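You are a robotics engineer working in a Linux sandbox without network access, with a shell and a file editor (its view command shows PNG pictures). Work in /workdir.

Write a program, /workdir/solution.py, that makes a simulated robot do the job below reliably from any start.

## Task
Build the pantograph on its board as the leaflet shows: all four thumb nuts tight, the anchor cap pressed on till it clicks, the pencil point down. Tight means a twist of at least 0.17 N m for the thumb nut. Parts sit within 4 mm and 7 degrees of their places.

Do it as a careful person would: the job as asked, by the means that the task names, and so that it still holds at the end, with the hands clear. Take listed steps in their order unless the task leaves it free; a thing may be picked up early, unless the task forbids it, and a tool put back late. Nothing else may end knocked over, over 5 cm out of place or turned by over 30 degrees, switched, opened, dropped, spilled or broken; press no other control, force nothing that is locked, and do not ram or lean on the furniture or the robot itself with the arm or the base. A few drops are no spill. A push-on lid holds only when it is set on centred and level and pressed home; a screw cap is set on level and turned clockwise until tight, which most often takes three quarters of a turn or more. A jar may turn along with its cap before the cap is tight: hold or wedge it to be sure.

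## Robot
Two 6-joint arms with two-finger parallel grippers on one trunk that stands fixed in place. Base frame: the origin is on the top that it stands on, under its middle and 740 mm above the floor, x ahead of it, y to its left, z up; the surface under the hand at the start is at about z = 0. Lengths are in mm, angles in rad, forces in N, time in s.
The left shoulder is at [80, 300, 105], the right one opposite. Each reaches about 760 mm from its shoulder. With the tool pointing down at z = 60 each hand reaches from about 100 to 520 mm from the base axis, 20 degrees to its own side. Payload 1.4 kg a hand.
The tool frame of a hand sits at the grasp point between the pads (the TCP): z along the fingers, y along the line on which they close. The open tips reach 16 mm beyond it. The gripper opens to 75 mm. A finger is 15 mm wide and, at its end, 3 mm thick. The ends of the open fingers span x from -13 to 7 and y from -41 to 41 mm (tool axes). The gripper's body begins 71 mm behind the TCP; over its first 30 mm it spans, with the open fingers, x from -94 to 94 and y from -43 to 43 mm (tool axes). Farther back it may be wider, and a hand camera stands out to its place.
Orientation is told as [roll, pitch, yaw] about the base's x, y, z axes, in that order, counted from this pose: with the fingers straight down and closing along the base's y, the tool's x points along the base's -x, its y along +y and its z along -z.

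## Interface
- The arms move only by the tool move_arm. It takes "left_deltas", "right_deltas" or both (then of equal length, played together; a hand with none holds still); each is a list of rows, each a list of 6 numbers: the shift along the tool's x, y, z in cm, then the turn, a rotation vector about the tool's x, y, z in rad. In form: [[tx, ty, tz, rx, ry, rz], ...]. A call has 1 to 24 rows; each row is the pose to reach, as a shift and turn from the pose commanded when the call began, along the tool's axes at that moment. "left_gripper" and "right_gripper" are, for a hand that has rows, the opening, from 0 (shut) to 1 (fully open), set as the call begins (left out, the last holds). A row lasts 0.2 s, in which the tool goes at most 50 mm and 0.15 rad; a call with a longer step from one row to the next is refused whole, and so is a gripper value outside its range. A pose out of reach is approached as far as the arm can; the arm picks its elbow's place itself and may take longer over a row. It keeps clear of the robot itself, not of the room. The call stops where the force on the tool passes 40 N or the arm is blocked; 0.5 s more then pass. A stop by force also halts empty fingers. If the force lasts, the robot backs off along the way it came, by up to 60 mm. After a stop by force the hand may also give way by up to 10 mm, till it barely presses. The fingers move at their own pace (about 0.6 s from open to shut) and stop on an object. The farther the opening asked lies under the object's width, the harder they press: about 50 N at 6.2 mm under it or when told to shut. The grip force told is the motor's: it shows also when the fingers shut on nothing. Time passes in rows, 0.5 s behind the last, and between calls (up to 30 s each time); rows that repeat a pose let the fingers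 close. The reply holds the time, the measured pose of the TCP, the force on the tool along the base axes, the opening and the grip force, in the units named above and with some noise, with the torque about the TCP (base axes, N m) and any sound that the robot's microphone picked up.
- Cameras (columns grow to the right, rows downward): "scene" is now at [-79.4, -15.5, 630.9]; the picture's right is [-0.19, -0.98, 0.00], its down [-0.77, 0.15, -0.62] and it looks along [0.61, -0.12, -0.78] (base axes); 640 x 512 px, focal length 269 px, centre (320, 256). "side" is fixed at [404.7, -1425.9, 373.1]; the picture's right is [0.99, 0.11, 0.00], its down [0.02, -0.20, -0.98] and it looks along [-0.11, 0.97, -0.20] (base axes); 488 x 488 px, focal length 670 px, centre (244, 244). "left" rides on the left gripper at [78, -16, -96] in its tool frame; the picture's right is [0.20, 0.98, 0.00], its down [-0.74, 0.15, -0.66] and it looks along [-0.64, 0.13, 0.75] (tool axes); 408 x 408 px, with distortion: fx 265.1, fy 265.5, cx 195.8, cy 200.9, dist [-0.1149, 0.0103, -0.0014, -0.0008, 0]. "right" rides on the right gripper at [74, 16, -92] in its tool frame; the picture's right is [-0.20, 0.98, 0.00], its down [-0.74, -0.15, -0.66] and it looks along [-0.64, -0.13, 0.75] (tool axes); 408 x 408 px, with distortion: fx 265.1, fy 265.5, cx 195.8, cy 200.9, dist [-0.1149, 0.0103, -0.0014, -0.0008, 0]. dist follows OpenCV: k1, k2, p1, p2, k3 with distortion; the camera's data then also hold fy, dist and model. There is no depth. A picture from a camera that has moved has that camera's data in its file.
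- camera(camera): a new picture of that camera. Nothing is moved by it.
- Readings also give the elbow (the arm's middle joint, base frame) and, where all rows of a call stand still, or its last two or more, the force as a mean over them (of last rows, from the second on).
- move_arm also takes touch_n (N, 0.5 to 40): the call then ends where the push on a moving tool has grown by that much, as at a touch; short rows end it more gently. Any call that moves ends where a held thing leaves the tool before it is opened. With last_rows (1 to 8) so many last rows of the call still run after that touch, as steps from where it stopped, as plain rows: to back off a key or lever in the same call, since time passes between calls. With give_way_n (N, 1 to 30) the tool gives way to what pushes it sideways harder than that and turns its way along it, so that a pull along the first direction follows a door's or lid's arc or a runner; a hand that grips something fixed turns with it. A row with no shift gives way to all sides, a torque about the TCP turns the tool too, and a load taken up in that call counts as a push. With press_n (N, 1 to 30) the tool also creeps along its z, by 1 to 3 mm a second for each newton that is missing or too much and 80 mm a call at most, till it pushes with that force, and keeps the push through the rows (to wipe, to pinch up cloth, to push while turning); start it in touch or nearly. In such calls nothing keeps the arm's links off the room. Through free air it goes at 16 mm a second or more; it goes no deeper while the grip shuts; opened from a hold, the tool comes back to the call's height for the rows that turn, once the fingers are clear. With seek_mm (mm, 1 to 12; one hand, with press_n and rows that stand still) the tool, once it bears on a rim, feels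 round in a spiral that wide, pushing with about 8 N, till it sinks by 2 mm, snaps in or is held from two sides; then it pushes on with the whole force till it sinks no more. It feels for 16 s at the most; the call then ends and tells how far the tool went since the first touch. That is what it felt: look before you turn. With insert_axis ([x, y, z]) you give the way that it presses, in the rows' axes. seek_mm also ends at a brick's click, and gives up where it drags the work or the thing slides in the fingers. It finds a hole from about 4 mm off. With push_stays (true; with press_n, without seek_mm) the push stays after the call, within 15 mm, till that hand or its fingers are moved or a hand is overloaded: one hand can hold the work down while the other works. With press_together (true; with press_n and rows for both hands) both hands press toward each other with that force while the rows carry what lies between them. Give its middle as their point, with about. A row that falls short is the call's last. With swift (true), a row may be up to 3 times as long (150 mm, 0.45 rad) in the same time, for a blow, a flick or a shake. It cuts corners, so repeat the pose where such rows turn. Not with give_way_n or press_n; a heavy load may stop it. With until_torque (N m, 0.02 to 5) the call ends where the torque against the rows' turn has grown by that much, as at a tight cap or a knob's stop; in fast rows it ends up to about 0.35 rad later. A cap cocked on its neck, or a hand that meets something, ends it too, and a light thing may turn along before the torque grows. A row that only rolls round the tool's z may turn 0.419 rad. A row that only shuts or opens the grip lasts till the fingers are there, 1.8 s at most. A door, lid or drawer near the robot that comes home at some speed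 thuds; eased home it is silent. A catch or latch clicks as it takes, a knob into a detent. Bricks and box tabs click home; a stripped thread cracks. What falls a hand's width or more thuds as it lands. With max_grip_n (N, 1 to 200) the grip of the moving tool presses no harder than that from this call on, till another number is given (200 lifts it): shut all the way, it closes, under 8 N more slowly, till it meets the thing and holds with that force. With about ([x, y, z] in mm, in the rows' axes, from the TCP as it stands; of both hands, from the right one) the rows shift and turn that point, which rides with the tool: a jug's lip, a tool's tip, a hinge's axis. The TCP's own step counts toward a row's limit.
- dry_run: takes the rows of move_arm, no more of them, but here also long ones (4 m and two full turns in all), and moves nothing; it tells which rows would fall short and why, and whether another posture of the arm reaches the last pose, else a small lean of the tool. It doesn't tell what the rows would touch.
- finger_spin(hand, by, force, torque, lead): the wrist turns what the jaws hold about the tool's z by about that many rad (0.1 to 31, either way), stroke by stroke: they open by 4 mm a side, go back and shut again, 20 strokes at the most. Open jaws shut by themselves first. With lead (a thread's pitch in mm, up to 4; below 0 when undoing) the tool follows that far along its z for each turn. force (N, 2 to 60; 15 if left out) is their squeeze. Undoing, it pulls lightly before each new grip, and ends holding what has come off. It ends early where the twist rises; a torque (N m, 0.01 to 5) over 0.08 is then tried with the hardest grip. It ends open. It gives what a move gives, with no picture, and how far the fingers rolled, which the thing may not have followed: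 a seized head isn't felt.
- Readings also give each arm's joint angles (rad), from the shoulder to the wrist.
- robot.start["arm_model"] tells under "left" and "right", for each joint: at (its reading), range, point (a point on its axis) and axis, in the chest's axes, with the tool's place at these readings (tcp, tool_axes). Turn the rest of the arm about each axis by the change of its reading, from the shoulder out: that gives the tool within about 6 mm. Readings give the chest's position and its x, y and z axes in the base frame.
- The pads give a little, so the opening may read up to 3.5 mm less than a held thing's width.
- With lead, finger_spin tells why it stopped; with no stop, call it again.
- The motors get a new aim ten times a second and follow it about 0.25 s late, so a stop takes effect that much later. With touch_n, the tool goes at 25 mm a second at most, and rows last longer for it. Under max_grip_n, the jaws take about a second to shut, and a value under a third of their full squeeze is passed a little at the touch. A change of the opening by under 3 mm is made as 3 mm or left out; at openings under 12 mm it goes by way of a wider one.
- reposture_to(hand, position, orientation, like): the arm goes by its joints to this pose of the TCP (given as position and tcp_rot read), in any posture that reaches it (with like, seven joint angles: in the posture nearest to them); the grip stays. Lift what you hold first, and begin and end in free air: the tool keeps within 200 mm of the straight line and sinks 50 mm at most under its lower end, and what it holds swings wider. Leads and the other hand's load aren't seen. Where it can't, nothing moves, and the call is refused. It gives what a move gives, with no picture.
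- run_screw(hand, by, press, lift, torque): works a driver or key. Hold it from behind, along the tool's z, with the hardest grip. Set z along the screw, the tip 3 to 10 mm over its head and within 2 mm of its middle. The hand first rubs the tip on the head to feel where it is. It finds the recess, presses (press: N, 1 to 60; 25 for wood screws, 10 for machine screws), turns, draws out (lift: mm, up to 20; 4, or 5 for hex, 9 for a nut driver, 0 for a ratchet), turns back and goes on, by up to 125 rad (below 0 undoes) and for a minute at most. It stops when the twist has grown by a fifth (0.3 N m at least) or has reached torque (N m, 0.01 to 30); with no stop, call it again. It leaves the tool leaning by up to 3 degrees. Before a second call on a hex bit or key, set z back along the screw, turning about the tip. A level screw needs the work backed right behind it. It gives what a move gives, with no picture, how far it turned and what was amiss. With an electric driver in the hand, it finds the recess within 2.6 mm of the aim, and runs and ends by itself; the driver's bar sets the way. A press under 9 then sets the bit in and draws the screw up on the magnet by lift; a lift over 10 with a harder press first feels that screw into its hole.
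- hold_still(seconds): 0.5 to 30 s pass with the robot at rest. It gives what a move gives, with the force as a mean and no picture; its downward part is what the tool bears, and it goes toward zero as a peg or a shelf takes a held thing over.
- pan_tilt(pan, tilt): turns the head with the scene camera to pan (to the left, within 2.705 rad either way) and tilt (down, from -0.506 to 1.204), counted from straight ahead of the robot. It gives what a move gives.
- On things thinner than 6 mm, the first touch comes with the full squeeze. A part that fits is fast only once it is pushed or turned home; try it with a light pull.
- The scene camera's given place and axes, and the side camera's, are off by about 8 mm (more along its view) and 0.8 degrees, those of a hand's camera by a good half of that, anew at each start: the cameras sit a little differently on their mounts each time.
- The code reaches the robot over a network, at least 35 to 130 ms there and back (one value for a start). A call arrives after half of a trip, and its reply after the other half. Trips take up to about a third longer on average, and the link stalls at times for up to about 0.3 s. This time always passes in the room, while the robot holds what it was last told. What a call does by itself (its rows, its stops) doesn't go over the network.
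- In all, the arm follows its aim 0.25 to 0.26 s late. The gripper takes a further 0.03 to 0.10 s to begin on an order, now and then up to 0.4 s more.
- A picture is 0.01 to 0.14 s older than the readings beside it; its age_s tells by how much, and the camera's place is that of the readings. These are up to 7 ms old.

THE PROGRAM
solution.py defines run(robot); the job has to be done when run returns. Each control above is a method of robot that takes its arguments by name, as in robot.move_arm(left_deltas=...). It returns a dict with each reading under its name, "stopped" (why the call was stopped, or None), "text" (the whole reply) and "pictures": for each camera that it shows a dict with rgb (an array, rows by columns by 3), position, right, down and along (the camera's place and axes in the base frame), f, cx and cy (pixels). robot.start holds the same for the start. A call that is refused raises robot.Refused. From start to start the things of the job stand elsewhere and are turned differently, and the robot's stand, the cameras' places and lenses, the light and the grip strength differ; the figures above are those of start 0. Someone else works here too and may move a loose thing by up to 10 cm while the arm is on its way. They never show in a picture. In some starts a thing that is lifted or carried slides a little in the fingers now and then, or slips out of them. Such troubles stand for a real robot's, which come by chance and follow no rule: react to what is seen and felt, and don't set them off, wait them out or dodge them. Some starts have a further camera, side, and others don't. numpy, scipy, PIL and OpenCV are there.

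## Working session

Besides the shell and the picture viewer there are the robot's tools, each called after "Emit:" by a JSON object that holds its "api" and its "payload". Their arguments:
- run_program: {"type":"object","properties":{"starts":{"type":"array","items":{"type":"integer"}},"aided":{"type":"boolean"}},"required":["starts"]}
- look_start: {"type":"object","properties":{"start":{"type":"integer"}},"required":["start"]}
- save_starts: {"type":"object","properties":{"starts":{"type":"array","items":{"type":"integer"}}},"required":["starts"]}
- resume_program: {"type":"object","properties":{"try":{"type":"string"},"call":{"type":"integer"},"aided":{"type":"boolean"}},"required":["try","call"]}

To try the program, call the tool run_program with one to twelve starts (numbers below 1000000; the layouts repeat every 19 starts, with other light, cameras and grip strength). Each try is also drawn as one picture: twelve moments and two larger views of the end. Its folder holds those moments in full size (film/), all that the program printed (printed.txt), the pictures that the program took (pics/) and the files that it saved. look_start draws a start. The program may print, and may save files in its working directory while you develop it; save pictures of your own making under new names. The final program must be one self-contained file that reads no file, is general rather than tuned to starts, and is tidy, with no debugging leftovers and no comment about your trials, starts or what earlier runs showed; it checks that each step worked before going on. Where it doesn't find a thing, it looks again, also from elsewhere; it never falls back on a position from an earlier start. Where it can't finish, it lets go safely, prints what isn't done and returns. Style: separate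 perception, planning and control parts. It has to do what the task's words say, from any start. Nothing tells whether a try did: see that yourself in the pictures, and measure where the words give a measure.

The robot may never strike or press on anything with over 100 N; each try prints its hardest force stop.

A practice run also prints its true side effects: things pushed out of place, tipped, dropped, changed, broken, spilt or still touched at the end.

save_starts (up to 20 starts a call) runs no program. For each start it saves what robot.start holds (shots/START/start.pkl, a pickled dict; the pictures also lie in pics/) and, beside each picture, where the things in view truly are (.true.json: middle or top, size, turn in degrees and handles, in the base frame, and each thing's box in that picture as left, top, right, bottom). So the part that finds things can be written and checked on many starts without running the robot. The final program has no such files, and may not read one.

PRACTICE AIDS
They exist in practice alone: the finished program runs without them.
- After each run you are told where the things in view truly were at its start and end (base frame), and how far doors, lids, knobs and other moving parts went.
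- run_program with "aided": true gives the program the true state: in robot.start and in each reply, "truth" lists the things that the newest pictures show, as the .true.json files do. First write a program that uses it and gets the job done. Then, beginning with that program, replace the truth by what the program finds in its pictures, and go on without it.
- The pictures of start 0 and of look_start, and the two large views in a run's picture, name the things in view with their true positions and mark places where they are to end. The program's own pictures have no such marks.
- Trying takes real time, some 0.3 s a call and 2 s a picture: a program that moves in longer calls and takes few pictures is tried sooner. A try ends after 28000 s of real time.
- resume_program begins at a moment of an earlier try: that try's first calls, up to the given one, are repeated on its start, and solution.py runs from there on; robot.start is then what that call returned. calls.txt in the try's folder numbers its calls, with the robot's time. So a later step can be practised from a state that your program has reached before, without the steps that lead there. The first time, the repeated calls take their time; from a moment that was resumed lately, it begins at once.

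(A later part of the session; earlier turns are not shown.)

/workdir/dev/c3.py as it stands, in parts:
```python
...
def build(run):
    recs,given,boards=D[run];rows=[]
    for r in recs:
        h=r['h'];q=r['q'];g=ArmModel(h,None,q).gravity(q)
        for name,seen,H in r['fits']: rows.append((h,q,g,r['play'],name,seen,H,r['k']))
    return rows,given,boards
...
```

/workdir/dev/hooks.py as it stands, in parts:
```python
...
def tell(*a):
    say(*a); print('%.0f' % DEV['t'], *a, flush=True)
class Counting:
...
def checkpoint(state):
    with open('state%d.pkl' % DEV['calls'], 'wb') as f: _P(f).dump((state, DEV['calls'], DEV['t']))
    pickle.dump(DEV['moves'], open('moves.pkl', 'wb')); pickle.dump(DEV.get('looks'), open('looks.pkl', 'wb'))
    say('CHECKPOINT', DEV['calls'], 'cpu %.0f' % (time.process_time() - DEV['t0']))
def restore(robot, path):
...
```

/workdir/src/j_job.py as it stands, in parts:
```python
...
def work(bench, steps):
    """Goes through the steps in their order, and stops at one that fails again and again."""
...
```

```bash
cd /workdir; cat src/h_control.py
```

```text
# ======================================================================================================
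# Control: soft joints with friction
# ======================================================================================================

ROW_TIME, MOST_ROWS, ROW_SHIFT, ROW_TURN = 0.2, 24, 48.0, 0.145
FAST, STEADY, SLOW = 190.0, 60.0, 25.0
JOINT_LAG = np.array([0.06, 0.05, 0.05, 0.14, 0.14, 0.14])
STIFFNESS = np.array([80.0, 80.0, 80.0, 10.0, 10.0, 10.0])
PULSE_GAIN = np.array([0.2, 0.6, 0.47, 0.35, 0.37, 0.36])


def friction_band(joints):
    """How far the command has to lead each joint, upward and downward, to make it move."""
    out = 2.64 * np.sin(joints[1]) - 0.8
    middle, half = np.array([0, 0, -3, 0, 0, 0]), np.array([5, 18 + 4.5 * out, 18, 17, 15, 14])
    return (middle + half) * MRAD, (middle - half) * MRAD


def pulse_for(joints, change):
    """How far one row has to swing out to leave each joint moved by a few mrad."""
    out = 2.64 * np.sin(joints[1]) - 0.8
    up, down = np.array([10, 28.5 + 8.6 * out, 23, 12, 20, 17]), -np.array([10, 37 + 10 * out, 27, 24, 27, 24])
    return np.where(np.abs(change) < 0.3 * MRAD, 0, np.where(change > 0, up, down) * MRAD + change / PULSE_GAIN)


class Hand:
    """One arm. Poses given to it are true ones; aim is what the motors were last told."""

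    def __init__(self, robot, world, name):
        self.robot, self.world, self.name = robot, world, name
        start = robot.start
        self.model = world.add_arm(name, joints_for(name, read_pose(start, name)))
        mount = inverse(read_pose(start, name)) @ camera_pose(start['pictures'][name])
        self.camera = world.add('camera', [], self.model, mount, spread(3.7, 3.7, 4, 0.005, 0.005, 0.005))
        self.fingers = [world.add('finger', finger_solids(side), self.model, np.eye(4)) for side in (1, -1)]
        self.palm = world.add('palm', palm_solids(), self.model, np.eye(4))
        self.aim, self.held, self.parked, self.finger_looks = None, None, False, 0
        self.stiction = np.zeros((2, 6))
        self.note(start)

    @property
    def joints(self):
        return self.model.joints

    @property
    def tool(self):
        return self.model.tool()

    def note(self, reply):
        self.reply, self.width = reply, reply[self.name + '_gripper_width']
        self.squeeze = reply[self.name + '_grasp_force']
        self.world.arm_moved(self.name, joints_for(self.name, read_pose(reply, self.name)))
        for finger, side in zip(self.fingers, (1, -1)):
            finger.pose = shift(0, side * self.width / 2, 0)

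    def call(self, control, **arguments):
        try:
            self.note(control(**arguments))
        except self.robot.Refused as refusal:
            self.aim = None
            raise Setback(f'a move of the {self.name} arm was refused: {refusal}')

    def synchronise(self):
        """Tells the motors the pose that they read, so that the command is known again."""
        self.aim = self.joints.clip(JOINT_LOW + 0.01, JOINT_HIGH - 0.01)
        pose = forward(self.name, self.aim)[0]
        angles = Rotation.from_matrix((pose @ DOWN)[:3, :3]).as_euler('xyz')
        self.call(self.robot.reposture_to, hand=self.name, position=place_of(pose).tolist(), orientation=angles.tolist())

    def send(self, aims, width=None, **options):
        """Plays joint commands, one a row; a step too long for a row takes several. True if a stop that was asked
        for has ended it."""
        if self.aim is None:
            self.synchronise()
        rows, last = [], self.aim
        for aim in np.clip(aims, JOINT_LOW + 0.004, JOINT_HIGH - 0.004):
            step = twist_of(inverse(forward(self.name, last)[0]) @ forward(self.name, aim)[0])
            count = int(max(np.linalg.norm(step[:3]) / ROW_SHIFT, np.linalg.norm(step[3:]) / ROW_TURN)) + 1
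            rows += list(np.linspace(last, aim, count + (count > 1) + 1)[1:])
            last = aim
        if width is not None:
            options[self.name + '_gripper'] = float(np.clip(width / OPEN_WIDTH, 0, 1))
        for chunk in np.array_split(rows, -(-len(rows) // MOST_ROWS)):
            back = inverse(forward(self.name, self.aim)[0])
            deltas = [(twist_of(back @ forward(self.name, aim)[0]) * [0.1, 0.1, 0.1, 1, 1, 1]).tolist() for aim in chunk]
            before = self.joints.copy(), self.aim  # DEV
            self.call(self.robot.move_arm, **{self.name + '_deltas': deltas}, **options)
            self.aim = chunk[-1]
            log_move(self, before, chunk)  # DEV
            if 'as far as the arm can' in self.reply['text']: say('SHORT', self.reply['text'][:400], chunk[-1])  # DEV
            stop = self.reply['stopped'] or ('out of reach' if 'as far as the arm can' in self.reply['text'] else None)
            if stop:
                self.aim = None
                if 'until_torque' in options and 'torque' in stop:
                    return True
                raise Setback(f'the {self.name} arm was stopped: {stop}')
        return False

    def leading(self, path):
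        """The commands under which the joints follow a path in spite of their friction and lag."""
        path = np.array(path)
        steps = np.diff(np.vstack([self.joints, path]), axis=0)
        way = np.clip(np.cumsum(steps, 0) - np.cumsum(np.vstack([np.zeros((3, 6)), steps]), 0)[:-3], -1, 1)
        way = np.where(np.abs(path - self.joints).max(0) < 1.5 * MRAD, 0, np.clip(way / MRAD, -1, 1))
        up, down = np.array([friction_band(joints) for joints in path]).transpose(1, 0, 2)
        aims = path + np.where(way > 0, up, -down) * way
        aims[:-1] += JOINT_LAG / ROW_TIME * steps[1:]
        return list(aims)

    def follow(self, path, width=None):
        """Runs through joint readings, one a row, and rests at the last with no strain on the joints."""
        aims = self.leading(path)
        self.send(aims + [aims[-1], path[-1]], width)

    def pace(self, waypoints, speed, start=None):
        """Joint readings row by row along straight lines in joint space, easing in and out."""
        points = np.array([self.joints if start is None else start] + list(waypoints))
        poses = [forward(self.name, joints)[0] for joints in points]
        costs = [max(np.linalg.norm(twist[:3]), 330 * np.linalg.norm(twist[3:]), 300 * np.abs(b - a).max(), 1e-6)
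                 for twist, a, b in zip([twist_of(inverse(p) @ q) for p, q in zip(poses, poses[1:])], points, points[1:])]
        marks = np.r_[0, np.cumsum(costs)]
        count = int(marks[-1] / (speed * ROW_TIME)) + 1
        steps = np.r_[0.5, np.ones(count - 1), 0.5, 0.2] if speed > SLOW else np.ones(count)
        at = np.cumsum(steps) / steps.sum() * marks[-1]
        return np.array([np.interp(at, marks, column) for column in points.T]).T

    def line(self, goal, start=None):
        """Joint readings along the tool's straight way to a pose; it leans outward where it must."""
        start = self.tool if start is None else start
        twist = twist_of(inverse(start) @ goal)
        count = int(max(np.linalg.norm(twist[:3]) / 12, np.linalg.norm(twist[3:]) / 0.1)) + 1
        way = [self.nearest(start @ pose_of(twist * k / count)) for k in range(1, count + 1)]
        if any(joints is None for joints in way):
            raise Setback(f'the {self.name} hand cannot reach')
        return way

    def nearest(self, tool, margin=0.02, most=50):
        """Joint readings for the tool's place, with the least outward lean that brings it within reach."""
        place = place_of(tool)
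        axis = unit(np.cross(place - arm_base(self.name), Z))
        for lean in np.arange(0, most) * DEG:
            joints = self.model.joints_to_read(shift(*place) @ turn(axis * lean) @ shift(*-place) @ tool)
            if joint_margin(joints) >= margin:
                return joints
        return None

    def glide(self, goal, speed=SLOW, width=None):
        self.follow(self.pace(self.line(goal), speed), width)

    def error_at(self, goal, point, joints=None):
        """The twist from the tool to the goal at a point that rides with it, and how the joints change it."""
        joints = self.joints if joints is None else joints
        tool = self.model.tool(joints)
        here = carry(tool, point)
        error = np.r_[carry(goal, point) - here, twist_of(goal @ inverse(tool))[3:]]
        return error, adjoint(shift(*-here)) @ forward(self.name, self.model.true_joints(joints))[1]

    def jog(self, change):
        """Moves the joints a little; small changes are made by a pulse whose size is learnt as it goes."""
        here = self.joints
        if np.abs(change).max() > 16 * MRAD:
            return self.follow([here + change / 2, here + change])
        way, pulse = (change < 0).astype(int), pulse_for(here, change)
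        self.send([here, here + pulse + np.sign(pulse) * self.stiction[way, range(6)], here])
        short = np.sign(pulse) * (change - (self.joints - here)) / PULSE_GAIN
        self.stiction[way, range(6)] = (self.stiction[way, range(6)] + 0.5 * short.clip(-0.008, 0.008)).clip(-0.01, 0.025)

    def correct(self, error, rates, tolerance):
        """One jog toward less error, with the wrist alone where that is enough; False if none is needed."""
        if np.all(np.abs(error) < tolerance):
            return False
        room = np.array([np.minimum(JOINT_LOW + 0.025 - self.joints, 0), np.maximum(JOINT_HIGH - 0.025 - self.joints, 0)])
        for chosen in ([3], [4], [5], [3, 4], [3, 4, 5], [1, 3, 4, 5], [0, 3, 4, 5], [0, 1, 3, 4, 5], [0, 1, 2, 3, 4, 5]):
            change = np.zeros(6)
            change[chosen] = lsq_linear(rates[:, chosen] / tolerance[:, None], error / tolerance, room[:, chosen], 'bvls').x
            if np.all(np.abs(error - rates @ change) < 0.7 * tolerance):
                break
        self.jog(change)
        return True

    def trim(self, goal, point, tolerance, tries=6):
        for _ in range(tries):
            if not self.correct(*self.error_at(goal, point), tolerance):
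                return

    def sunk(self, depth, point):
        """The joint readings after the shoulder alone has lowered a point of the tool by this much."""
        joints, goal = self.joints.copy(), carry(self.tool, point)[2] - depth
        for _ in range(3):
            x, y, z = carry(self.model.tool(joints), point) - arm_base(self.name)
            joints[1] += (z + arm_base(self.name)[2] - goal) / (np.hypot(x, y) - LINKS[0][0])
        return joints

    def sink(self, depth, point, push=0.0, speed=12.0):
        """Lowers a point of the tool by the shoulder alone, while friction holds the other joints. If it is held up
        at the end of its way, it bears down with about push newtons."""
        count = int(abs(depth) / (speed * ROW_TIME)) + 1
        lever = np.linalg.norm((carry(self.tool, point) - arm_base(self.name))[:2]) / 1000
        goal = self.sunk(depth, point) + np.eye(6)[1] * push * lever / STIFFNESS[1]
        aims = self.leading(np.linspace(self.joints, goal, count + 1)[1:])
        self.send(aims + aims[-1:])

    def press(self, point, forces):
        """Bears down at a point of the tool with each force in turn till something snaps in; tells whether it has."""
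        start, rates, last = self.joints, self.error_at(self.tool, point)[1][2] / 1000, 0.0
        for force in forces:
            aims = [start - rates * share / STIFFNESS for share in np.linspace(last, force, 3)[1:]]
            self.send(aims + aims[-1:] * 2)
            last, heard = force, self.reply['text'].partition('heard')[2]
            say('press', force, self.reply[self.name + '_contact_force'], heard)  # DEV
            if 'snap' in heard or 'click' in heard:
                break
        self.send(list(np.linspace(self.aim, self.joints, 4)[1:]))
        return 'snap' in heard or 'click' in heard

    def wiggle(self, point, force):
        """Bears down at a point of the tool while the wrist circles a little, so that a part finds its hole."""
        start, rates = self.joints, self.error_at(self.tool, point)[1][2] / 1000
        angles = np.arange(16) * np.pi / 3.5
        swings = np.minimum(np.minimum(0.5 + angles / 12, 1.3), (angles[-1] - angles) / 2)[:, None] * friction_band(start)[0]
        self.send(start - rates * force / STIFFNESS + 1.6 * swings * np.c_[np.zeros((16, 3)), np.cos(angles), np.sin(angles),
                                                                            np.cos(angles / 2)])

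    def arc(self, tool, centre, angle, step, sink=0.0):
        """Joint readings that take the tool from a pose round an upright axis, easing in, as far as the arm can go."""
        count = min(int(abs(angle) / step) + 1, MOST_ROWS - 2)
        path = []
        for turned in np.cumsum(np.r_[0.5, np.ones(count - 1), 0.5]) * np.sign(angle) * min(step, abs(angle) / count):
            joints = self.model.joints_to_read(shift(0, 0, -sink * abs(turned)) @ about(centre, turn(Z * turned)) @ tool)
            if joint_margin(joints) < 0.02:
                break
            path.append(joints)

    def relax(self, width=None, rows=1, **options):
        self.send([self.joints] * rows, width, **options)

    def set_width(self, width, **options):
        self.send([self.joints if self.aim is None else self.aim] * 2, width, **options)


def camera_pose(picture):
    left, _, right = np.linalg.svd(np.array([picture['right'], picture['down'], picture['along']], float).T)
    pose = shift(*picture['position'])
    pose[:3, :3] = left @ right
    return pose
```

```bash
cd /workdir; cat src/i_skills.py src/j_job.py
```

```text
# ======================================================================================================
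# Control: getting about, and finding a part with the hands' cameras
# ======================================================================================================

PARKED = np.array([1.65, 0.25, -0.1, -0.15, 0, 0])
SEARCH_PLACES = [np.array([x, y, 10.0]) for y in (0, -170, 170, -340, 340, -510, 510) for x in (200, 370)]


def travel(hand, goal, width=None):
    """Takes the hand to a pose in free air."""
    up, down = route(hand, goal, hand.width if width is None else width)
    hand.parked = False
    if np.abs(up[-1] - hand.joints).max() > 0.02:
        hand.follow(hand.pace(up, STEADY * 1.5))
    legs = [hand.pace(down[:1], FAST)]
    if np.abs(down[-1] - down[0]).max() > 0.02:
        legs.append(hand.pace(down, STEADY * 1.5, down[0]))
    hand.follow(np.vstack(legs), width)


def park(hand):
    """Raises the hand and swings it out to its own side."""
    if not hand.parked:
        travel(hand, forward(hand.name, PARKED * [SIDE[hand.name], 1, 1, 1, 1, 1])[0])
        hand.parked = True


def go(bench, hand, goal, width=None):
    """Travels, with the other hand out of the way."""
    for other in bench.hands:
        if other is not hand:
            park(other)
    travel(hand, goal, width)


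def overview(bench):
    """Surveys the table with both arms out of the picture, and from other sides if anything is missing."""
    for hand in bench.hands:
        park(hand)
    for pan in (0.0, -0.4, 0.4):
        bench.survey(pan)
        if all(body.known for body in bench.boards + bench.parts):
            return
    if not all(board.known for board in bench.boards):
        raise Setback('the boards are not found')


def view_twice(bench, place, distance, hands=None):
    """Takes a hand to two viewpoints of a place, and yields it at each."""
    hand, poses = viewpoints(bench, place, distance, hands or bench.hands)
    for pose in poses:
        go(bench, hand, pose, OPEN_WIDTH)
        yield hand


def inspect(bench, part, place, follow=True):
    """Looks at a place from two sides and finds out how the part lies there; False if it is not there."""
    bench.forget(part)
    guesses = None
    for hand in view_twice(bench, place, 95 if part.kind.is_bar else 70):
        bench.look(hand)
        if guesses is None:
            sighting = bench.sight(part, place)
            if sighting is None:
                return False
            if follow and apart(place_of(sighting), place) > 45:
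                return inspect(bench, part, place_of(sighting), False)
            guesses = bench.guesses(part, sighting)
        guesses = bench.weed(guesses, 12)
        log_guesses(bench, guesses)  # DEV
    if not guesses or guesses[0].score < 0.55:
        bench.forget(part)
        return False
    bench.adopt(guesses[0])
    say('ADOPTED', part.name, truth_of(bench, part))  # DEV
    bench.find_parts(part)
    return True


def locate(bench, part):
    """Makes sure of how the part lies. Where it is not, looks for it from the head, and then all over the table."""
    last = bench.middle(part) if part.known else bench.home(part)
    if part.known and inspect(bench, part, last):
        return
    overview(bench)
    for place in ([bench.middle(part)] if part.known else []) + sorted(SEARCH_PLACES, key=lambda place: apart(place, last)):
        try:
            if inspect(bench, part, place):
                return
        except Setback:
            bench.forget(part)
    raise Setback(f'the {part.name} is not found')


# ======================================================================================================
# Control: taking parts and setting them down
# ======================================================================================================

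LOOSE = np.array([1.0, 1.0, 1.2, 0.02, 0.02, 0.03])
ROUGH = np.array([2.5, 2.5, 3.0, 0.04, 0.04, 0.06])


def close_on(hand, kind):
    hand.set_width(0)
    hand.set_width(0)
    say('gripped', hand.width, hand.squeeze)  # DEV
    if not holds(hand, kind):
        hand.set_width(kind.width + PLAY_TO_GRIP)
        raise Setback('the grip has missed')


def holds(hand, kind):
    return max(kind.width - 4.5, 1.5) < hand.width < kind.width + 2


def take(bench, part, transfer):
    hand, grip, kind = transfer.hand, transfer.grip, part.kind
    bench.world.restate(part, inverse(bench.pose(part)) @ transfer.source)
    go(bench, hand, bench.pose(part) @ grip @ shift(0, 0, -50), kind.width + PLAY_TO_GRIP)
    fit = bench.look(hand, part, sliding(bench.pose(part), 4, 0.05))
    for back, speed, tolerance in ((22, STEADY, ROUGH), (0, SLOW, LOOSE)):
        if not fit.good and not bench.shows(part):
            raise Setback(f'the {part.name} is no longer where it was')
        hand.glide(bench.pose(part) @ grip @ shift(0, 0, -back), speed)
        fit = bench.look(hand, part)
        hand.trim(bench.pose(part) @ grip @ shift(0, 0, -back), Z * 10, tolerance)
    bench.look(hand, part)
    say('before grip', truth_of(bench, part))  # DEV
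    close_on(hand, kind)
    bench.gripped(hand, part, grip)
    hand.glide(shift(0, 0, lift_for(part)) @ hand.tool, SLOW)
    check_grip(bench, hand)


def check_grip(bench, hand):
    """Measures how the part sits in the jaws, where it may have slid."""
    part = hand.held
    if not holds(hand, part.kind):
        raise Setback(f'the {part.name} has slipped out')
    axes = adjoint(inverse(part.pose) @ shift(0, 0, 10))
    bench.world.doubt(part, axes @ spread(0.4, 0.1, 0.4, 0.003, 0.01, 0.003) @ axes.T)
    before = part.pose  # DEV
    fit = bench.look(hand, part, axes @ spread(3, 0.2, 3, 0.01, 0.12, 0.01) @ axes.T)
    say('grip check', twist_of(inverse(before) @ part.pose) * [1, 1, 1, 1e3, 1e3, 1e3], truth_of(bench, part))  # DEV
    return fit.good


def let_go(bench, hand, back=30):
    part = hand.held
    hand.relax(part.kind.width + PLAY_TO_GRIP, rows=2)
    bench.world.hand_over(part, None)
    hand.held = None
    hand.glide(hand.tool @ shift(0, 0, -back), STEADY)


def set_down(bench, hand, target):
    """Lays the held part on the table."""
    part = hand.held
    travel(hand, shift(0, 0, 25) @ target @ inverse(part.pose))
    check_grip(bench, hand)
    goal = shift(0, 0, 4) @ target @ inverse(part.pose)
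    hand.glide(goal)
    hand.trim(goal, Z * 10, ROUGH)
    hand.sink(carry(bench.pose(part), part.kind.skin)[:, 2].min() + 1, place_of(part.pose))
    say('set down', truth_of(bench, part))  # DEV
    let_go(bench, hand)


# ======================================================================================================
# Control: fitting parts in
# ======================================================================================================

THREAD_PITCH = 1.0
SNUG_TORQUE, TIGHT_TORQUE = 0.1, 0.22
REGRIP = np.array([0.6, 0.6, 1.0, 0.015, 0.015, 0.1])


def facing(part, pose, target):
    """The target, turned about its axis to the one of the part's equal poses that is nearest to this pose."""
    relative = inverse(target) @ pose
    yaw = np.arctan2(relative[1, 0] - relative[0, 1], relative[0, 0] + relative[1, 1])
    return target @ turn(Z * (yaw - wrap(yaw, 2 * np.pi / part.kind.turns) if part.kind.turns else yaw))


def offset_from(bench, part, seat):
    """The twist from the seat to the part."""
    return twist_of(inverse(facing(part, bench.pose(part), seat.pose(bench))) @ bench.pose(part))


def tool_for(bench, part, seat, height):
    """The tool's pose with which the held part is at a height over its seat."""
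    return shift(0, 0, height) @ facing(part, bench.pose(part), seat.pose(bench)) @ inverse(part.pose)


def line_up(bench, hand, seat):
    """Jogs the held part till a sink of a few millimetres will take it into its seat's mouth; gives that gap."""
    part = hand.held
    for attempt in range(12):
        bench.look(hand, part if part.kind.is_bar else None)
        for jog in range(3):
            goal, point = tool_for(bench, part, seat, seat.entry), place_of(part.pose)
            gap = offset_from(bench, part, seat)[2] - seat.entry
            error, rates = hand.error_at(goal, point, hand.sunk(gap, point))
            error[2] = 4.0 - gap
            say('line up', error * [1, 1, 1, 1e3, 1e3, 1e3])  # DEV
            if not hand.correct(error, rates, seat.tolerance * (1 + 0.05 * attempt)):
                if not jog:
                    return gap
                break
            if np.all(np.abs(error) < 3 * seat.tolerance):
                break
    raise Setback(f'the {part.name} could not be lined up')


def lower_in(bench, hand, seat, gap):
    """Lowers the lined-up part as far as it goes without force; tells whether that is as far as it should."""
    part, point = hand.held, place_of(hand.held.pose)
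    if seat.entry > 12:
        hand.sink(gap + 5, point)
        bench.look(hand, part if part.kind.is_bar else None)
        say('entered', offset_from(bench, part, seat) * [1, 1, 1, 1e3, 1e3, 1e3], truth_of(bench, part))  # DEV
        for height in np.linspace(seat.entry - 5, 2, int(seat.entry / 12) + 1)[1:]:
            hand.glide(tool_for(bench, part, seat, height), 12)
            bench.look(hand, part if part.kind.is_bar else None)
            say('lowered', offset_from(bench, part, seat) * [1, 1, 1, 1e3, 1e3, 1e3], truth_of(bench, part))  # DEV
            if offset_from(bench, part, seat)[2] > height + 5:
                return False
    hand.sink(offset_from(bench, part, seat)[2] - max(seat.rest - 2, 0), point, 1.5)
    bench.look(hand, part if part.kind.is_bar else None)
    say('sunk', offset_from(bench, part, seat) * [1, 1, 1, 1e3, 1e3, 1e3], truth_of(bench, part))  # DEV
    if offset_from(bench, part, seat)[2] > seat.rest + 2.5:
        hand.wiggle(point, 4)
        bench.look(hand, part if part.kind.is_bar else None)
        say('WIGGLED', offset_from(bench, part, seat) * [1, 1, 1, 1e3, 1e3, 1e3], truth_of(bench, part))  # DEV
    return offset_from(bench, part, seat)[2] < seat.rest + 2.5


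def insert(bench, hand, seat, target):
    """Brings the held part into its seat, still held."""
    part = hand.held
    hover = max(seat.entry + 20, 42 if part.kind.turns == 6 else 0)
    travel(hand, shift(0, 0, hover) @ target @ inverse(part.pose))
    for _ in range(4):
        check_grip(bench, hand)
        hand.glide(tool_for(bench, part, seat, seat.entry + 4))
        if lower_in(bench, hand, seat, line_up(bench, hand, seat)):
            return
        bench.unsettle(bench.board, 1, 0.005)
        hand.glide(shift(0, 0, hover - offset_from(bench, part, seat)[2]) @ hand.tool)
    raise Setback(f'the {part.name} does not go in')


def leave_seated(bench, hand, seat, height=0.0):
    """Lets go of the part, and looks whether it sits where it belongs."""
    part = hand.held
    let_go(bench, hand)
    pose = shift(0, 0, height) @ facing(part, bench.pose(part), seat.pose(bench))
    bench.world.put(part, bench.board, inverse(bench.pose(bench.board)) @ pose, seat.play)
    bench.unsettle(bench.board, 1, 0.005)
    bench.seated.append(part)
    seat.part = part
    if not bench.look(hand, part).good:
        confirm(bench, seat)
    say('SEATED', part.name, offset_from(bench, part, seat) * [1, 1, 1, 1e3, 1e3, 1e3], truth_of(bench, part))  # DEV


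def confirm(bench, seat):
    """Looks at a seat from other sides; a part that is not seen in it counts as loose again."""
    part = seat.part
    if not any(bench.look(hand, part).good for hand in view_twice(bench, bench.middle(part), 70)):
        bench.seated.remove(part)
        seat.part = None
        raise Setback(f'the {part.name} is not in its place')


def twist(hand, centre, angle, step, torque):
    """Turns what the hand grips clockwise round an upright axis; True if that has ended at the torque."""
    path = hand.arc(hand.tool, centre, -angle, step, THREAD_PITCH * 1.25 / (2 * np.pi))
    if len(path) < 2:
        raise Setback('the hand cannot turn the nut')
    aims, before = hand.leading(path + np.eye(6)[1] * 0.006), hand.tool
    stopped = hand.send(aims + aims[-1:], until_torque=torque)
    say('twist %.0f of %.0f' % (-twist_of(hand.tool @ inverse(before))[5] / DEG % 360, angle / DEG), step, stopped, 'T', hand.reply[hand.name + '_torque'], 'F', hand.reply[hand.name + '_contact_force'], hand.width)  # DEV
    return stopped


def tighten(bench, seat):
    """Screws a nut down stroke by stroke. Once it is snug, a slow stroke brings it to the torque."""
    nut, snug, open_width = seat.part, False, seat.part.kind.width + PLAY_TO_GRIP
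    hand, start, angle = plan_stroke(bench, nut, shift(*place_of(bench.pose(nut))))
    grip = shift(*-place_of(bench.pose(nut))) @ start
    say('STROKE', hand.name, angle / DEG, hand.model.joints_to_read(start))  # DEV
    go(bench, hand, start @ shift(0, 0, -22), open_width)
    bench.look(hand, nut)
    hand.trim(shift(*place_of(bench.pose(nut))) @ grip @ shift(0, 0, -22), Z * 10, ROUGH)
    hand.glide(shift(*place_of(bench.pose(nut))) @ grip)
    for _ in range(int(9 * 2 * np.pi / angle) + 4):
        seen = bench.look(hand, nut).good
        hand.trim(shift(*place_of(bench.pose(nut))) @ grip, Z * 10, REGRIP)
        close_on(hand, nut.kind)
        stopped = twist(hand, bench.middle(nut), angle, *((0.035, TIGHT_TORQUE) if snug else (0.14, SNUG_TORQUE)))
        tight, snug = snug and stopped, stopped
        hand.relax(open_width, rows=2)
        bench.world.doubt(nut, spread(0.4, 0.4, 0.7, 0.005, 0.005, 0))
        bench.unsettle(bench.board, 0.7, 0.005)
        seen |= bench.look(hand, nut).good
        say('nut', offset_from(bench, nut, seat) * [1, 1, 1, 1e3, 1e3, 1e3], truth_of(bench, nut))  # DEV
        if tight or not seen:
            hand.glide(hand.tool @ shift(0, 0, -30), STEADY)
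            if not tight:
                confirm(bench, seat)
            break
        start = shift(*place_of(bench.pose(nut))) @ grip
        back = twist_of(start @ inverse(hand.tool) @ turn(-Z * 1.5))[5] + 1.5
        hand.follow(hand.arc(about(bench.middle(nut), turn(-Z * back)) @ start, bench.middle(nut), back, 0.3))
    if not tight or offset_from(bench, nut, seat)[2] > 3:
        raise Setback('a thumb nut is not tight')


# ======================================================================================================
# The job: the leaflet's steps in their order
# ======================================================================================================

LOWER_LEVEL, UPPER_LEVEL = SEAT, SEAT + BAR_THICKNESS
STUD_TOP = BOARD_TOP - POCKET_DEPTH + PIVOT_HEIGHT
ATTEMPTS = 6


class Seat:
    """Where a part belongs on the board, and the part once it is there. mouth is the height at which it begins to go
    in, and rest how far over its place it comes to rest unless it is forced. tolerance tells how well it has to be
    lined up and play how loosely it sits. guide is another seat with a point of its part, which this one follows."""

    def __init__(self, name, label, place, mouth, tolerance, play, rest=0.0, guide=None):
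        self.name, self.label, self.place, self.entry = name, label, place, mouth - place[2, 3]
        self.tolerance, self.play, self.rest, self.guide = np.array(tolerance), spread(*play), rest, guide
        self.part, self.done = None, False

    def pose(self, bench):
        pose = bench.pose(bench.board) @ self.place
        if self.guide:
            seat, point = self.guide
            pose[:2, 3] = carry(bench.pose(seat.part), point)[:2]
        return pose


def leaflet_steps():
    def bar(name, first, second, level):
        (x, y), (dx, dy) = np.add(SITES[first], SITES[second]) / 2, np.subtract(SITES[second], SITES[first])
        return Seat(name, f'the {name} from the {first} to the {second} place', shift(x, y, level) @ turn(Z * np.arctan2(dy, dx)),
                    STUD_TOP, (0.4, 0.4, 1.5, 0.012, 0.012, 0.005), (0.6, 0.6, 0.3, 0.01, 0.005, 0.006))

    pivots = {site: Seat('tracer pivot' if site == 'tracer' else 'black pivot', f'the pivot in the {site} pocket',
                         shift(*SITES[site], BOARD_TOP - POCKET_DEPTH), BOARD_TOP,
                         (0.35, 0.35, 1.5, 0.02, 0.02, 0.015), (0.4, 0.4, 0.2, 0.012, 0.012, 0.03)) for site in JOINT_SITES}
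    bars = [bar('plain long bar', 'anchor', 'top', LOWER_LEVEL), bar('short bar', 'tracer', 'right', LOWER_LEVEL),
            bar('socket bar', 'top', 'pencil', UPPER_LEVEL), bar('short bar', 'left', 'tracer', UPPER_LEVEL)]
    exact = (0.35, 0.35, 1.5, 0.015, 0.015, 0.2)
    nuts = [Seat('thumb nut', f'the thumb nut on the {site} pivot', shift(*SITES[site], UPPER_LEVEL + BAR_THICKNESS), STUD_TOP,
                 exact, (0.6, 0.6, 1, 0.02, 0.02, 0), 6, (pivots[site], Z * PIVOT_HEIGHT)) for site in JOINT_SITES]
    cap = Seat('anchor cap', 'the anchor cap', shift(*SITES['anchor'], UPPER_LEVEL), ANCHOR_TOP, exact,
               (0.4, 0.4, 0.5, 0.02, 0.02, 0), 4)
    pencil = Seat('pencil', 'the pencil in its socket', shift(*SITES['pencil'], BOARD_TOP), UPPER_LEVEL + 22,
                  (0.6, 0.6, 1.5, 0.015, 0.015, 0.2), (2, 2, 1.5, 0.05, 0.05, 0), 2, (bars[2], X * BAR_PITCH))
    return [*pivots.values(), *bars, *nuts, cap, pencil]


def prepare(bench):
    """Finds the things, and lets each hand learn its arm's errors over the board nearest to it."""
    for hand in bench.hands:
        hand.glide(shift(0, 0, max(150 - hand.tool[2, 3], 0)) @ hand.tool, STEADY)
    overview(bench)
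    for hand in bench.hands:
        board = min(bench.boards, key=lambda board: apart(place_of(board.pose), arm_base(hand.name) + 250 * X))
        for _ in view_twice(bench, place_of(board.pose) + Z * BOARD_TOP, 115, [hand]):
            bench.look(hand)
            bench.find_parts()


def fetch(bench, seat, attempt):
    """Takes a part for the seat, setting it down on the way where it has to change hands or be turned over."""
    parts = sorted((part for part in bench.loose() if part.name == seat.name), key=lambda part: not part.known)
    part = parts[attempt // 2 % len(parts)]
    for _ in range(7):
        locate(bench, part)
        transfer = plan_transfer(bench, part, seat, min(attempt, 2))
        take(bench, part, transfer)
        if transfer.final:
            return transfer
        set_down(bench, transfer.hand, transfer.target)
        checkpoint(bench)  # DEV
    raise Setback(f'the {part.name} could not be brought to its place')


def carry_out(bench, seat, attempt):
    if seat.part is None:
        transfer = fetch(bench, seat, attempt)
        hand, part = transfer.hand, transfer.hand.held
        insert(bench, hand, seat, transfer.target)
        if seat.name == 'thumb nut':
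            twist(hand, bench.middle(part), sweep_of(bench, hand), 0.14, SNUG_TORQUE)
        if seat.name == 'anchor cap' and not hand.press(place_of(part.pose), np.arange(6, 37, 5)):
            raise Setback('the anchor cap has not clicked')
        leave_seated(bench, hand, seat, seat.rest if seat.name in ('thumb nut', 'pencil') else 0)
        checkpoint(bench)  # DEV
    if seat.name == 'thumb nut':
        tighten(bench, seat)
    seat.done = True


def recover(bench):
    """Gets the hands free and clear after a setback, with what they hold set down."""
    for hand in bench.hands:
        part = hand.held
        if part and not holds(hand, part.kind):
            hand.held = None
            bench.forget(part)
        try:
            if hand.held:
                hand.glide(shift(0, 0, 30) @ hand.tool)
                set_down(bench, hand, plan_stop(bench, hand))
            elif not hand.parked:
                hand.relax(hand.width + PLAY_TO_GRIP if hand.squeeze > 5 else None, rows=2)
                hand.glide(hand.tool @ shift(0, 0, -30), STEADY)
        except Setback as setback:
            say('in recovery', setback)  # DEV
            continue


def work(bench, steps):
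    """Goes through the steps in their order, and stops at one that fails again and again."""
    for seat in steps:
        for attempt in range(ATTEMPTS):
            if not seat.done:
                try:
                    carry_out(bench, seat, attempt)
                    tell('DONE', seat.label, attempt)  # DEV
                    checkpoint(bench)  # DEV
                except Setback as setback:
                    tell('SETBACK', seat.label, setback)  # DEV
                    recover(bench)
                    if attempt == ATTEMPTS - 1:
                        raise


def run(robot):
    robot = Counting(robot)  # DEV
    bench, steps = Bench(robot), leaflet_steps()
    bench.steps = steps  # DEV
    try:
        prepare(bench)
        checkpoint(bench)  # DEV
        work(bench, steps)
    except Setback as setback:
        print(f'Stopped: {setback}.')
    for hand in bench.hands:
        park(hand)
    checkpoint(bench)  # DEV
    for seat in steps:
        if not seat.done:
            print(f'Not done: {seat.label}.')
```

```bash
cd /workdir; cat dev/hooks.py dev/lib.py build.sh exp/f2.py exp/f3.py dev/o.py dev/z.py dev/lg
```

```text
# ---------------------------------------------------------------- development hooks
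import pickle, sys, time, os
np.set_printoptions(precision=2, suppress=True, linewidth=200)
DEV = dict(t=0.0, n=0, fits=[], calls=0, moves=[], draw=True, t0=time.process_time())
def say(*a):
    with open('log.txt', 'a') as f: print('%6.1f c%d' % (DEV['t'], DEV['calls']), *a, file=f)
def tell(*a):
    say(*a); print('%.0f' % DEV['t'], *a, flush=True)
class Counting:
    def __init__(s, robot): s.r = robot; s.start = robot.start; s.Refused = robot.Refused
    def __getattr__(s, name):
        f = getattr(s.r, name)
        def call(**k):
            o = f(**k); DEV['calls'] += 1
            if 't' in o: DEV['t'] = o['t']
            if 'truth' in o: DEV['truth'] = o['truth']
            DEV['last'] = o
            return o
        return call
def log_move(hand, before, chunk):
    DEV['moves'].append((DEV['t'], hand.name, before[0], before[1], np.array(chunk), hand.joints.copy(), np.r_[hand.reply[hand.name + '_contact_force'], hand.reply[hand.name + '_torque']]))
    if hand.reply['stopped']: say('STOPPED', hand.reply['text'][-300:])
def log_fit(view, body, pose, cov, fit):
    DEV['fits'].append((body, pose, cov, fit))
def overlay(view, items, scale=2):
    im = (255 * (((view.image - 10) / 255).clip(0, 1)) ** .8).astype(np.uint8)[..., ::-1]
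    im = cv2.resize(im, None, fx=scale, fy=scale, interpolation=cv2.INTER_CUBIC)
    for body, pose in items:
        o = Outline(view, body, pose)
        if len(o.points) < 1: continue
        seen, found, off, n = o.measure(pose, 2); px = o.trace(pose)[0]
        for p, s, f, d in zip(px, seen, found, off):
            if s: cv2.circle(im, tuple((((p + .5) * scale - .5) * 8).round().astype(int).tolist()), 6, (0, 255, 0) if f and abs(d) < .9 else (0, 0, 255), -1, shift=3)
    return im[::-1, ::-1].copy() if im.shape[0] == im.shape[1] else im
def log_look(bench, hand):
    DEV['n'] += 1
    txt = []; view = bench.view
    W = bench.world; ix = W.bodies.index
    DEV.setdefault('looks', []).append(dict(call=DEV['calls'], info=view.info, cam=ix(view.camera), hand=hand and hand.name, tool=hand and hand.tool, held=hand and hand.held and ix(hand.held),
        bodies=[(b.name, W.pose(b) if b.known else None, ix(b.parent) if isinstance(b.parent, Body) else None) for b in W.bodies],
        fits=[(ix(b), p, c, f.pose, f.support, f.expected) for b, p, c, f in DEV['fits']], truth=DEV.get('truth')))
    for body, pose, cov, fit in DEV['fits']:
        if fit.expected > 8:
            d = twist_of(inverse(pose) @ fit.pose)
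            txt.append('%s%s %.0f q%.2f d%.1f/%.0f' % ('' if fit.good else '!', body.name.replace('pantograph ', '').replace(' ', '_'), fit.expected, fit.quality, np.linalg.norm(d[:3]), 1000 * np.linalg.norm(d[3:])))
    shown = list(dict.fromkeys([f[0] for f in DEV['fits'] if f[0].known] + ([] if hand else [p for p in bench.parts if p.known])))
    DEV['fits'] = []
    say('  look %d %s:' % (DEV['calls'], hand.name[0] if hand else 's'), '; '.join(txt))
    if DEV['draw']:
        cv2.imwrite('o%04d.jpg' % DEV['calls'], overlay(view, [(b, view.pose_of(b)) for b in shown]), [cv2.IMWRITE_JPEG_QUALITY, 85])
def log_guesses(bench, guesses):
    say('  guesses', len(guesses), ' | '.join('%.2f %s%.0f z%.0f %s' % (g.score, 'S' if g.steady else 'u', tilt_of(g.pose) / DEG, carry(g.pose, g.part.kind.skin)[:, 2].min(), g.dev) for g in guesses[:4]).replace('np.float64', ''))
TRUE_NAME = {'black pivot': 'pivot', 'pencil': 'thick pencil'}
def truth_of(bench, part, truth=None):
    """the nearest true thing of this kind, and its offset from the estimate (relative to the nearest board seen)"""
    tr = truth or DEV.get('truth', []); c = [t for t in tr if t['name'] == TRUE_NAME.get(part.name, part.name)]
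    if not c or not part.known: return None
    sk = carry(bench.pose(part), part.kind.skin); mid = (sk.min(0) + sk.max(0)) / 2
    bs = [(b, t) for b in bench.boards for t in tr if t['name'] == b.name]
    if bs:
        b, t = min(bs, key=lambda bt: apart(place_of(bt[0].pose), mid))
        mid = carry(shift(*t['centre'][:2], 0) @ turn(Z * t['yaw'] * DEG) @ inverse(b.pose), mid)
    t = min(c, key=lambda t: apart(t['centre'], mid))
    return 'true-est %s low %.1f/%.1f tilt %s/%.0f' % ((np.array(t['centre'][:2]) - mid[:2]).round(1), t['foot_top_z'][0], sk[:, 2].min(), t['tilt'], tilt_of(bench.pose(part)) / DEG)
def true_offsets(name, site):
    tr = DEV.get('truth', []); b = [t for t in tr if t['name'] == 'pantograph board']
    if not b: return None
    B = shift(*b[0]['centre'][:2], 0) @ turn(Z * b[0]['yaw'] * DEG); p = carry(B, [*SITES[site], 0])
    c = [t for t in tr if t['name'] == TRUE_NAME.get(name, name)]
    if not c: return None
    t = min(c, key=lambda t: np.linalg.norm(np.array(t['centre'][:2]) - p[:2]))
    return 'true off %s z %s tilt %s yaw %s board %s %s' % ((np.array(t['centre'][:2]) - p[:2]).round(1), t['foot_top_z'], t['tilt'], t['yaw'] - b[0]['yaw'], b[0]['centre'][:2], b[0]['yaw'])
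class _P(pickle.Pickler):
    def persistent_id(s, o):
        if isinstance(o, Counting): return ('robot',)
        if isinstance(o, type) and globals().get(o.__name__) is o and o.__module__ == __name__: return ('class', o.__name__)
class _U(pickle.Unpickler):
    def persistent_load(s, p): return s.robot if p[0] == 'robot' else globals()[p[1]]
def checkpoint(state):
    with open('state%d.pkl' % DEV['calls'], 'wb') as f: _P(f).dump((state, DEV['calls'], DEV['t']))
    pickle.dump(DEV['moves'], open('moves.pkl', 'wb')); pickle.dump(DEV.get('looks'), open('looks.pkl', 'wb'))
    say('CHECKPOINT', DEV['calls'], 'cpu %.0f' % (time.process_time() - DEV['t0']))
def restore(robot, path):
    u = _U(open(path, 'rb')); u.robot = robot; state, DEV['calls'], DEV['t'] = u.load()
    bench = state if isinstance(state, Bench) else state.bench
    for p in bench.parts: p.solids = KINDS[p.name].solids
    bench.board.solids, bench.rack.solids, bench.tray.solids = board_solids(), rack_solids(), tray_solids()
    for h in bench.hands:
        h.palm.solids = palm_solids()
        for f, s in zip(h.fingers, (1, -1)): f.solids = finger_solids(s)
    return state
import glob,pickle,sys,time
for f in sorted(glob.glob('/workdir/src/[a-y]_*.py')): exec(compile(open(f).read(),f,'exec'))
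np.set_printoptions(precision=2,suppress=True,linewidth=200)
def cam_pose(c):
    T=shift(*c['position']);R=np.array([c['right'],c['down'],c['along']]).T;u,_,vt=np.linalg.svd(R);T[:3,:3]=u@vt;return T
def draw(view,items,scale=2,rot=True,gamma=.8):
    im=(255*(((view.image-10)/255).clip(0,1))**gamma).astype(np.uint8)[...,::-1]
    im=cv2.resize(im,None,fx=scale,fy=scale,interpolation=cv2.INTER_CUBIC)
    for body,pose in items:
        o=Outline(view,body,pose)
        if len(o.points)<1: continue
        seen,found,off,n=o.measure(pose,2);px=o.trace(pose)[0]
        for p,s,f,d in zip(px,seen,found,off):
            if s: cv2.circle(im,tuple((((p+.5)*scale-.5)*8).round().astype(int).tolist()),8,(0,255,0) if f and abs(d)<.9 else (0,0,255),-1,shift=3)
    return im[::-1,::-1].copy() if rot and im.shape[0]==im.shape[1] else im
def grid(ims,cols,out='/workdir/tmp/s.png'):
    H=max(i.shape[0] for i in ims);W=max(i.shape[1] for i in ims);rows=(len(ims)+cols-1)//cols
    S=np.zeros((rows*H,cols*W,3),np.uint8)
    for k,i in enumerate(ims): S[k//cols*H:k//cols*H+i.shape[0],k%cols*W:k%cols*W+i.shape[1]]=i
    cv2.imwrite(out,S)
def label(im,t): cv2.putText(im,t,(3,13),0,.45,(0,0,255),1);return im
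class ShapeStats:
    """per-solid shift and stretch (mm at the solid's rim) that the pictures ask for; the pose per picture is free within cov"""
    def __init__(s): s.d={}
    def add(s,view,body,pose,cov,reach=3,key=None,skip_resting=True):
        o=Outline(view,body,pose)
        if len(o.points)<6: return
        seen,found,off,n=o.measure(pose,reach);M=np.einsum('ni,nij->nj',n,o.motion(pose));ns=len(body.solids)
        A=np.zeros((len(off),ns*6))
        for i,so in enumerate(o.dev[0]):
            k=body.solids.index(so);half=np.maximum(np.ptp(so.vertices,axis=0)/2,1e-3)
            A[i,6*k:6*k+3]=M[i,:3];A[i,6*k+3:6*k+6]=M[i,:3]*(o.points[i]-so.middle)/half
            if so.flat: A[i,6*k+2]=A[i,6*k+5]=0
        ok=found&~(o.dev[1]&skip_resting)
        s.d.setdefault(key or body.name,(body,[]))[1].append((A[ok],M[ok],off[ok],cov))
    def report(s):
        for name,(body,L) in s.d.items():
            x=np.zeros(L[0][0].shape[1]);ps=[np.zeros(6) for _ in L]
            for sc in(2,1,.7,.5,.5):
                H=np.eye(len(x))*4;g=np.zeros(len(x));rs=[];st=[]
                for (A,M,off,cov),p in zip(L,ps):
                    r=off-A@x-M@p;w=1/(1+(r/sc)**2)/.5**2;rs.append(r)
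                    Hi=np.linalg.inv(M.T@(M*w[:,None])+np.linalg.inv(cov+np.eye(6)*1e-10));Bm=A.T@(M*w[:,None])
                    H+=A.T@(A*w[:,None])-Bm@Hi@Bm.T;g+=A.T@(w*off)-Bm@Hi@(M.T@(w*off));st.append((Hi,w))
                x=np.linalg.solve(H,g);ps=[Hi@(M.T@(w*(off-A@x))) for (A,M,off,cov),(Hi,w) in zip(L,st)]
            AA=np.vstack([l[0] for l in L]);r=np.concatenate(rs);print(name,len(L),'pictures')
            for k,so in enumerate(body.solids):
                m=np.abs(AA[:,6*k:6*k+3]).sum(1)>0
                if m.sum()>10: print('  ',k,MATERIALS[so.material],so.middle.round(1),'n',m.sum(),'shift',x[6*k:6*k+3],'grow',x[6*k+3:6*k+6],'mad %.2f'%np.median(np.abs(r[m])))
exec(compile(open('/workdir/dev/hooks.py').read(),'hooks','exec'))
import json
def load_state(path): return _load(path)
def _load(path):
    u=_U(open(path,'rb'));u.robot=None;return u.load()[0]
def load_pic(run,call,cam):
    f=glob.glob(f'/workdir/runs/{run}/pics/*{call:03d}_{cam}.png')[0];p=json.load(open(f[:-4]+'.json'));p['rgb']=cv2.imread(f)[...,::-1].copy();return p
_PICS={}
def looks(run): return {l['call']:dict(l,run=run) for l in pickle.load(open(f'/workdir/runs/{run}/looks.pkl','rb'))}
def picture_of(l):
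    if l['run'] not in _PICS:
        _PICS[l['run']]={}
        for f in sorted(glob.glob(f"/workdir/runs/{l['run']}/pics/*.json")):
            j=json.load(open(f))
            if 'position' in j: _PICS[l['run']][tuple(j['position']),j.get('age_s'),tuple(j['along'])]=f[:-5]+'.png'
    i=l['info'];return dict(i,rgb=cv2.imread(_PICS[l['run']][tuple(np.array(i['position']).tolist()),i.get('age_s'),tuple(np.array(i['along']).tolist())])[...,::-1].copy())
def solids_for(name,k,state):
    if name=='finger': state['f']=-state.get('f',-1);return finger_solids(state['f'])
    if name in KINDS: return KINDS[name].solids
    f={'palm':palm_solids,'pantograph board':board_solids,'bar board':rack_solids,'pivot board':tray_solids,'stand':stand_solids,'leaflet':leaflet_solids}.get(name)
    return f() if f else []
_SOL={}
def rebuild(l):
    W=World();st={}
    for k,(n,p,par) in enumerate(l['bodies']):
        if (n,k) not in _SOL: _SOL[n,k]=solids_for(n,k,st)
        W.add(n,_SOL[n,k],None,p)
    for b,(n,p,par) in zip(W.bodies,l['bodies']):
        if par is not None and p is not None: b.parent=W.bodies[par];b.pose=inverse(l['bodies'][par][1])@p
    return W,View(W,W.bodies[l['cam']],picture_of(l))
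#!/bin/bash
# build.sh [experiment file] : development build with logging; build.sh final : the tidy program
cd /workdir
if [ "$1" = final ]; then cat src/[a-y]_*.py | grep -v '# DEV$' > solution.py
else cat src/[a-y]_*.py dev/hooks.py $1 > solution.py; fi
python -c "import ast;ast.parse(open('/workdir/solution.py').read())" && wc -l solution.py
def run(robot):
    robot = Counting(robot)
    bench, steps = Bench(robot), leaflet_steps()
    bench.steps = steps
    prepare(bench)
    checkpoint(bench)
    tell('known', ' '.join(p.name for p in bench.parts if not p.known))
    work(bench, steps[:8])
def run(robot):
    robot = Counting(robot)
    bench = Bench(robot)
    for hand in bench.hands:
        hand.glide(shift(0, 0, max(150 - hand.tool[2, 3], 0)) @ hand.tool, STEADY)
    for hand in bench.hands: park(hand)
    out = []
    for hand in bench.hands:
        s = SIDE[hand.name]
        q0 = np.array([-1.0 * s, 0.3, 0.0, -0.3, 0, 0])
        hand.follow(hand.pace([q0], FAST)); hand.parked = False
        back = inverse(forward(hand.name, hand.aim)[0])
        for r in (150, 190, 230, 270, 310, 350, 390, 430):
            for z in (20, 90):
                for q6 in (-1.9, -1.0, 0, 1.0, 1.9):
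                    for lean in (0, 0.5) if z == 20 and q6 == 0 else (0,):
                        poses = [shift(*arm_base(hand.name)[:2], 0) @ turn(Z * -a * s) @ shift(r, 0, z) @ turn(-Y * lean) @ turn(Z * q6) @ DOWN for a in np.arange(1.1, 1.9, 0.035)]
                        qs = joints_for(hand.name, np.array(poses))
                        if joint_margin(qs).min() < 0.01: continue
                        rows = [(twist_of(back @ p) * [0.1, 0.1, 0.1, 1, 1, 1]).tolist() for p in poses]
                        try: text = robot.dry_run(**{hand.name + '_deltas': rows})['text']
                        except robot.Refused as e: text = 'REFUSED ' + str(e)
                        out.append((hand.name, r, z, q6, lean, qs, text))
        hand.follow(hand.pace([PARKED * [s, 1, 1, 1, 1, 1]], FAST))
    pickle.dump(out, open('dry.pkl', 'wb'))
    print(len(out), out[20][-1][:600])
# o.py RUN call call ... [RUN call ...] : overlays side by side
import cv2,numpy as np,sys,glob
ims=[];size=int(sys.argv[1]) if sys.argv[1].isdigit() and '_' not in sys.argv[1] else 600
for a in sys.argv[1+sys.argv[1].isdigit():]:
    if '_' in a: run=a if 'start' in a else a.replace('_','_start');continue
    im=cv2.imread(f'/workdir/runs/{run}/o{int(a):04d}.jpg');im=cv2.resize(im,(size,size),interpolation=cv2.INTER_AREA);cv2.putText(im,run+' '+a,(3,15),0,.5,(0,0,255),1);ims.append(im)
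c=min(len(ims),1800//size)
while len(ims)%c: ims.append(ims[0]*0)
cv2.imwrite('/workdir/tmp/s.png',np.vstack([np.hstack(ims[k:k+c]) for k in range(0,len(ims),c)]))
# z.py RUN call:bodyname ... zoomed crops with the model's edges
exec(open('lib.py').read())
ims=[]
for a in sys.argv[1:]:
    if '_' in a and ':' not in a: run=a.replace('_','_start');L=looks(run);continue
    c,name=a.split(':')[:2];l=L[int(c)];W,v=rebuild(l)
    fs=[f for f in l['fits'] if W.bodies[f[0]].name.startswith(name)]
    if fs: k,pose=fs[-1][0],fs[-1][3]
    else:
        k=min([k for k,b in enumerate(W.bodies) if b.name.startswith(name) and b.known],key=lambda k:np.linalg.norm(place_of(v.pose_of(W.bodies[k]))));pose=v.pose_of(W.bodies[k])
    b=W.bodies[k];px=v.project(carry(pose,np.vstack([s.vertices for s in b.solids])));mid=((px.min(0)+px.max(0))/2).round().astype(int);h=int(max(np.ptp(px,axis=0).max()/2+10,30));sc=360//(2*h)+1
    im=draw(v,[(b,pose)],sc,False,.55);im=cv2.copyMakeBorder(im,*[h*sc]*4,0)[mid[1]*sc:(mid[1]+2*h)*sc,mid[0]*sc:(mid[0]+2*h)*sc][::-1,::-1]
    ims.append(label(cv2.resize(im,(360,360),interpolation=cv2.INTER_AREA),a))
grid(ims,min(5,len(ims)))
#!/bin/bash
# lg RUN_START t0 t1 [grep -v pattern] [width]
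sed 's/np.float64//g; s/array//g; s/  */ /g' /workdir/runs/${1/_/_start}/log.txt | awk -v a=$2 -v b=$3 '$1>=a && $1<=b' | grep -Ev "${4:-zzzz}" | cut -c1-${5:-220}
```

```bash
cd /workdir
cat > res.sh <<'E'
#!/bin/bash
# res.sh RUN_S CALL [steps end] : build a program that resumes from a checkpoint
cd /workdir
cat > exp/res.py <<X
def run(robot):
    robot = Counting(robot)
    bench = restore(robot, '/workdir/runs/${1/_/_start}/state$2.pkl')
    try:
        work(bench, bench.steps[:${3:-99}])
    except Setback as s:
        tell('STOP', s)
    checkpoint(bench)
X
./build.sh exp/res.py
E
chmod +x res.sh; ls runs/030_start5/*.pkl runs/030_start12/*.pkl; ./res.sh 030_5 349 9; tail -3 runs/030_start5/calls.txt
```

```text
runs/030_start12/looks.pkl
runs/030_start12/moves.pkl
runs/030_start12/state119.pkl
runs/030_start12/state146.pkl
runs/030_start12/state192.pkl
runs/030_start12/state23.pkl
runs/030_start12/state230.pkl
runs/030_start12/state254.pkl
runs/030_start12/state295.pkl
runs/030_start12/state337.pkl
runs/030_start12/state59.pkl
runs/030_start12/state89.pkl
runs/030_start5/looks.pkl
runs/030_start5/moves.pkl
runs/030_start5/state118.pkl
runs/030_start5/state162.pkl
runs/030_start5/state199.pkl
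runs/030_start5/state23.pkl
runs/030_start5/state239.pkl
runs/030_start5/state276.pkl
runs/030_start5/state312.pkl
runs/030_start5/state349.pkl
runs/030_start5/state46.pkl
runs/030_start5/state82.pkl
2279 solution.py
347 588.8 s move_arm
348 590.8 s move_arm
349 591.0 s camera
```

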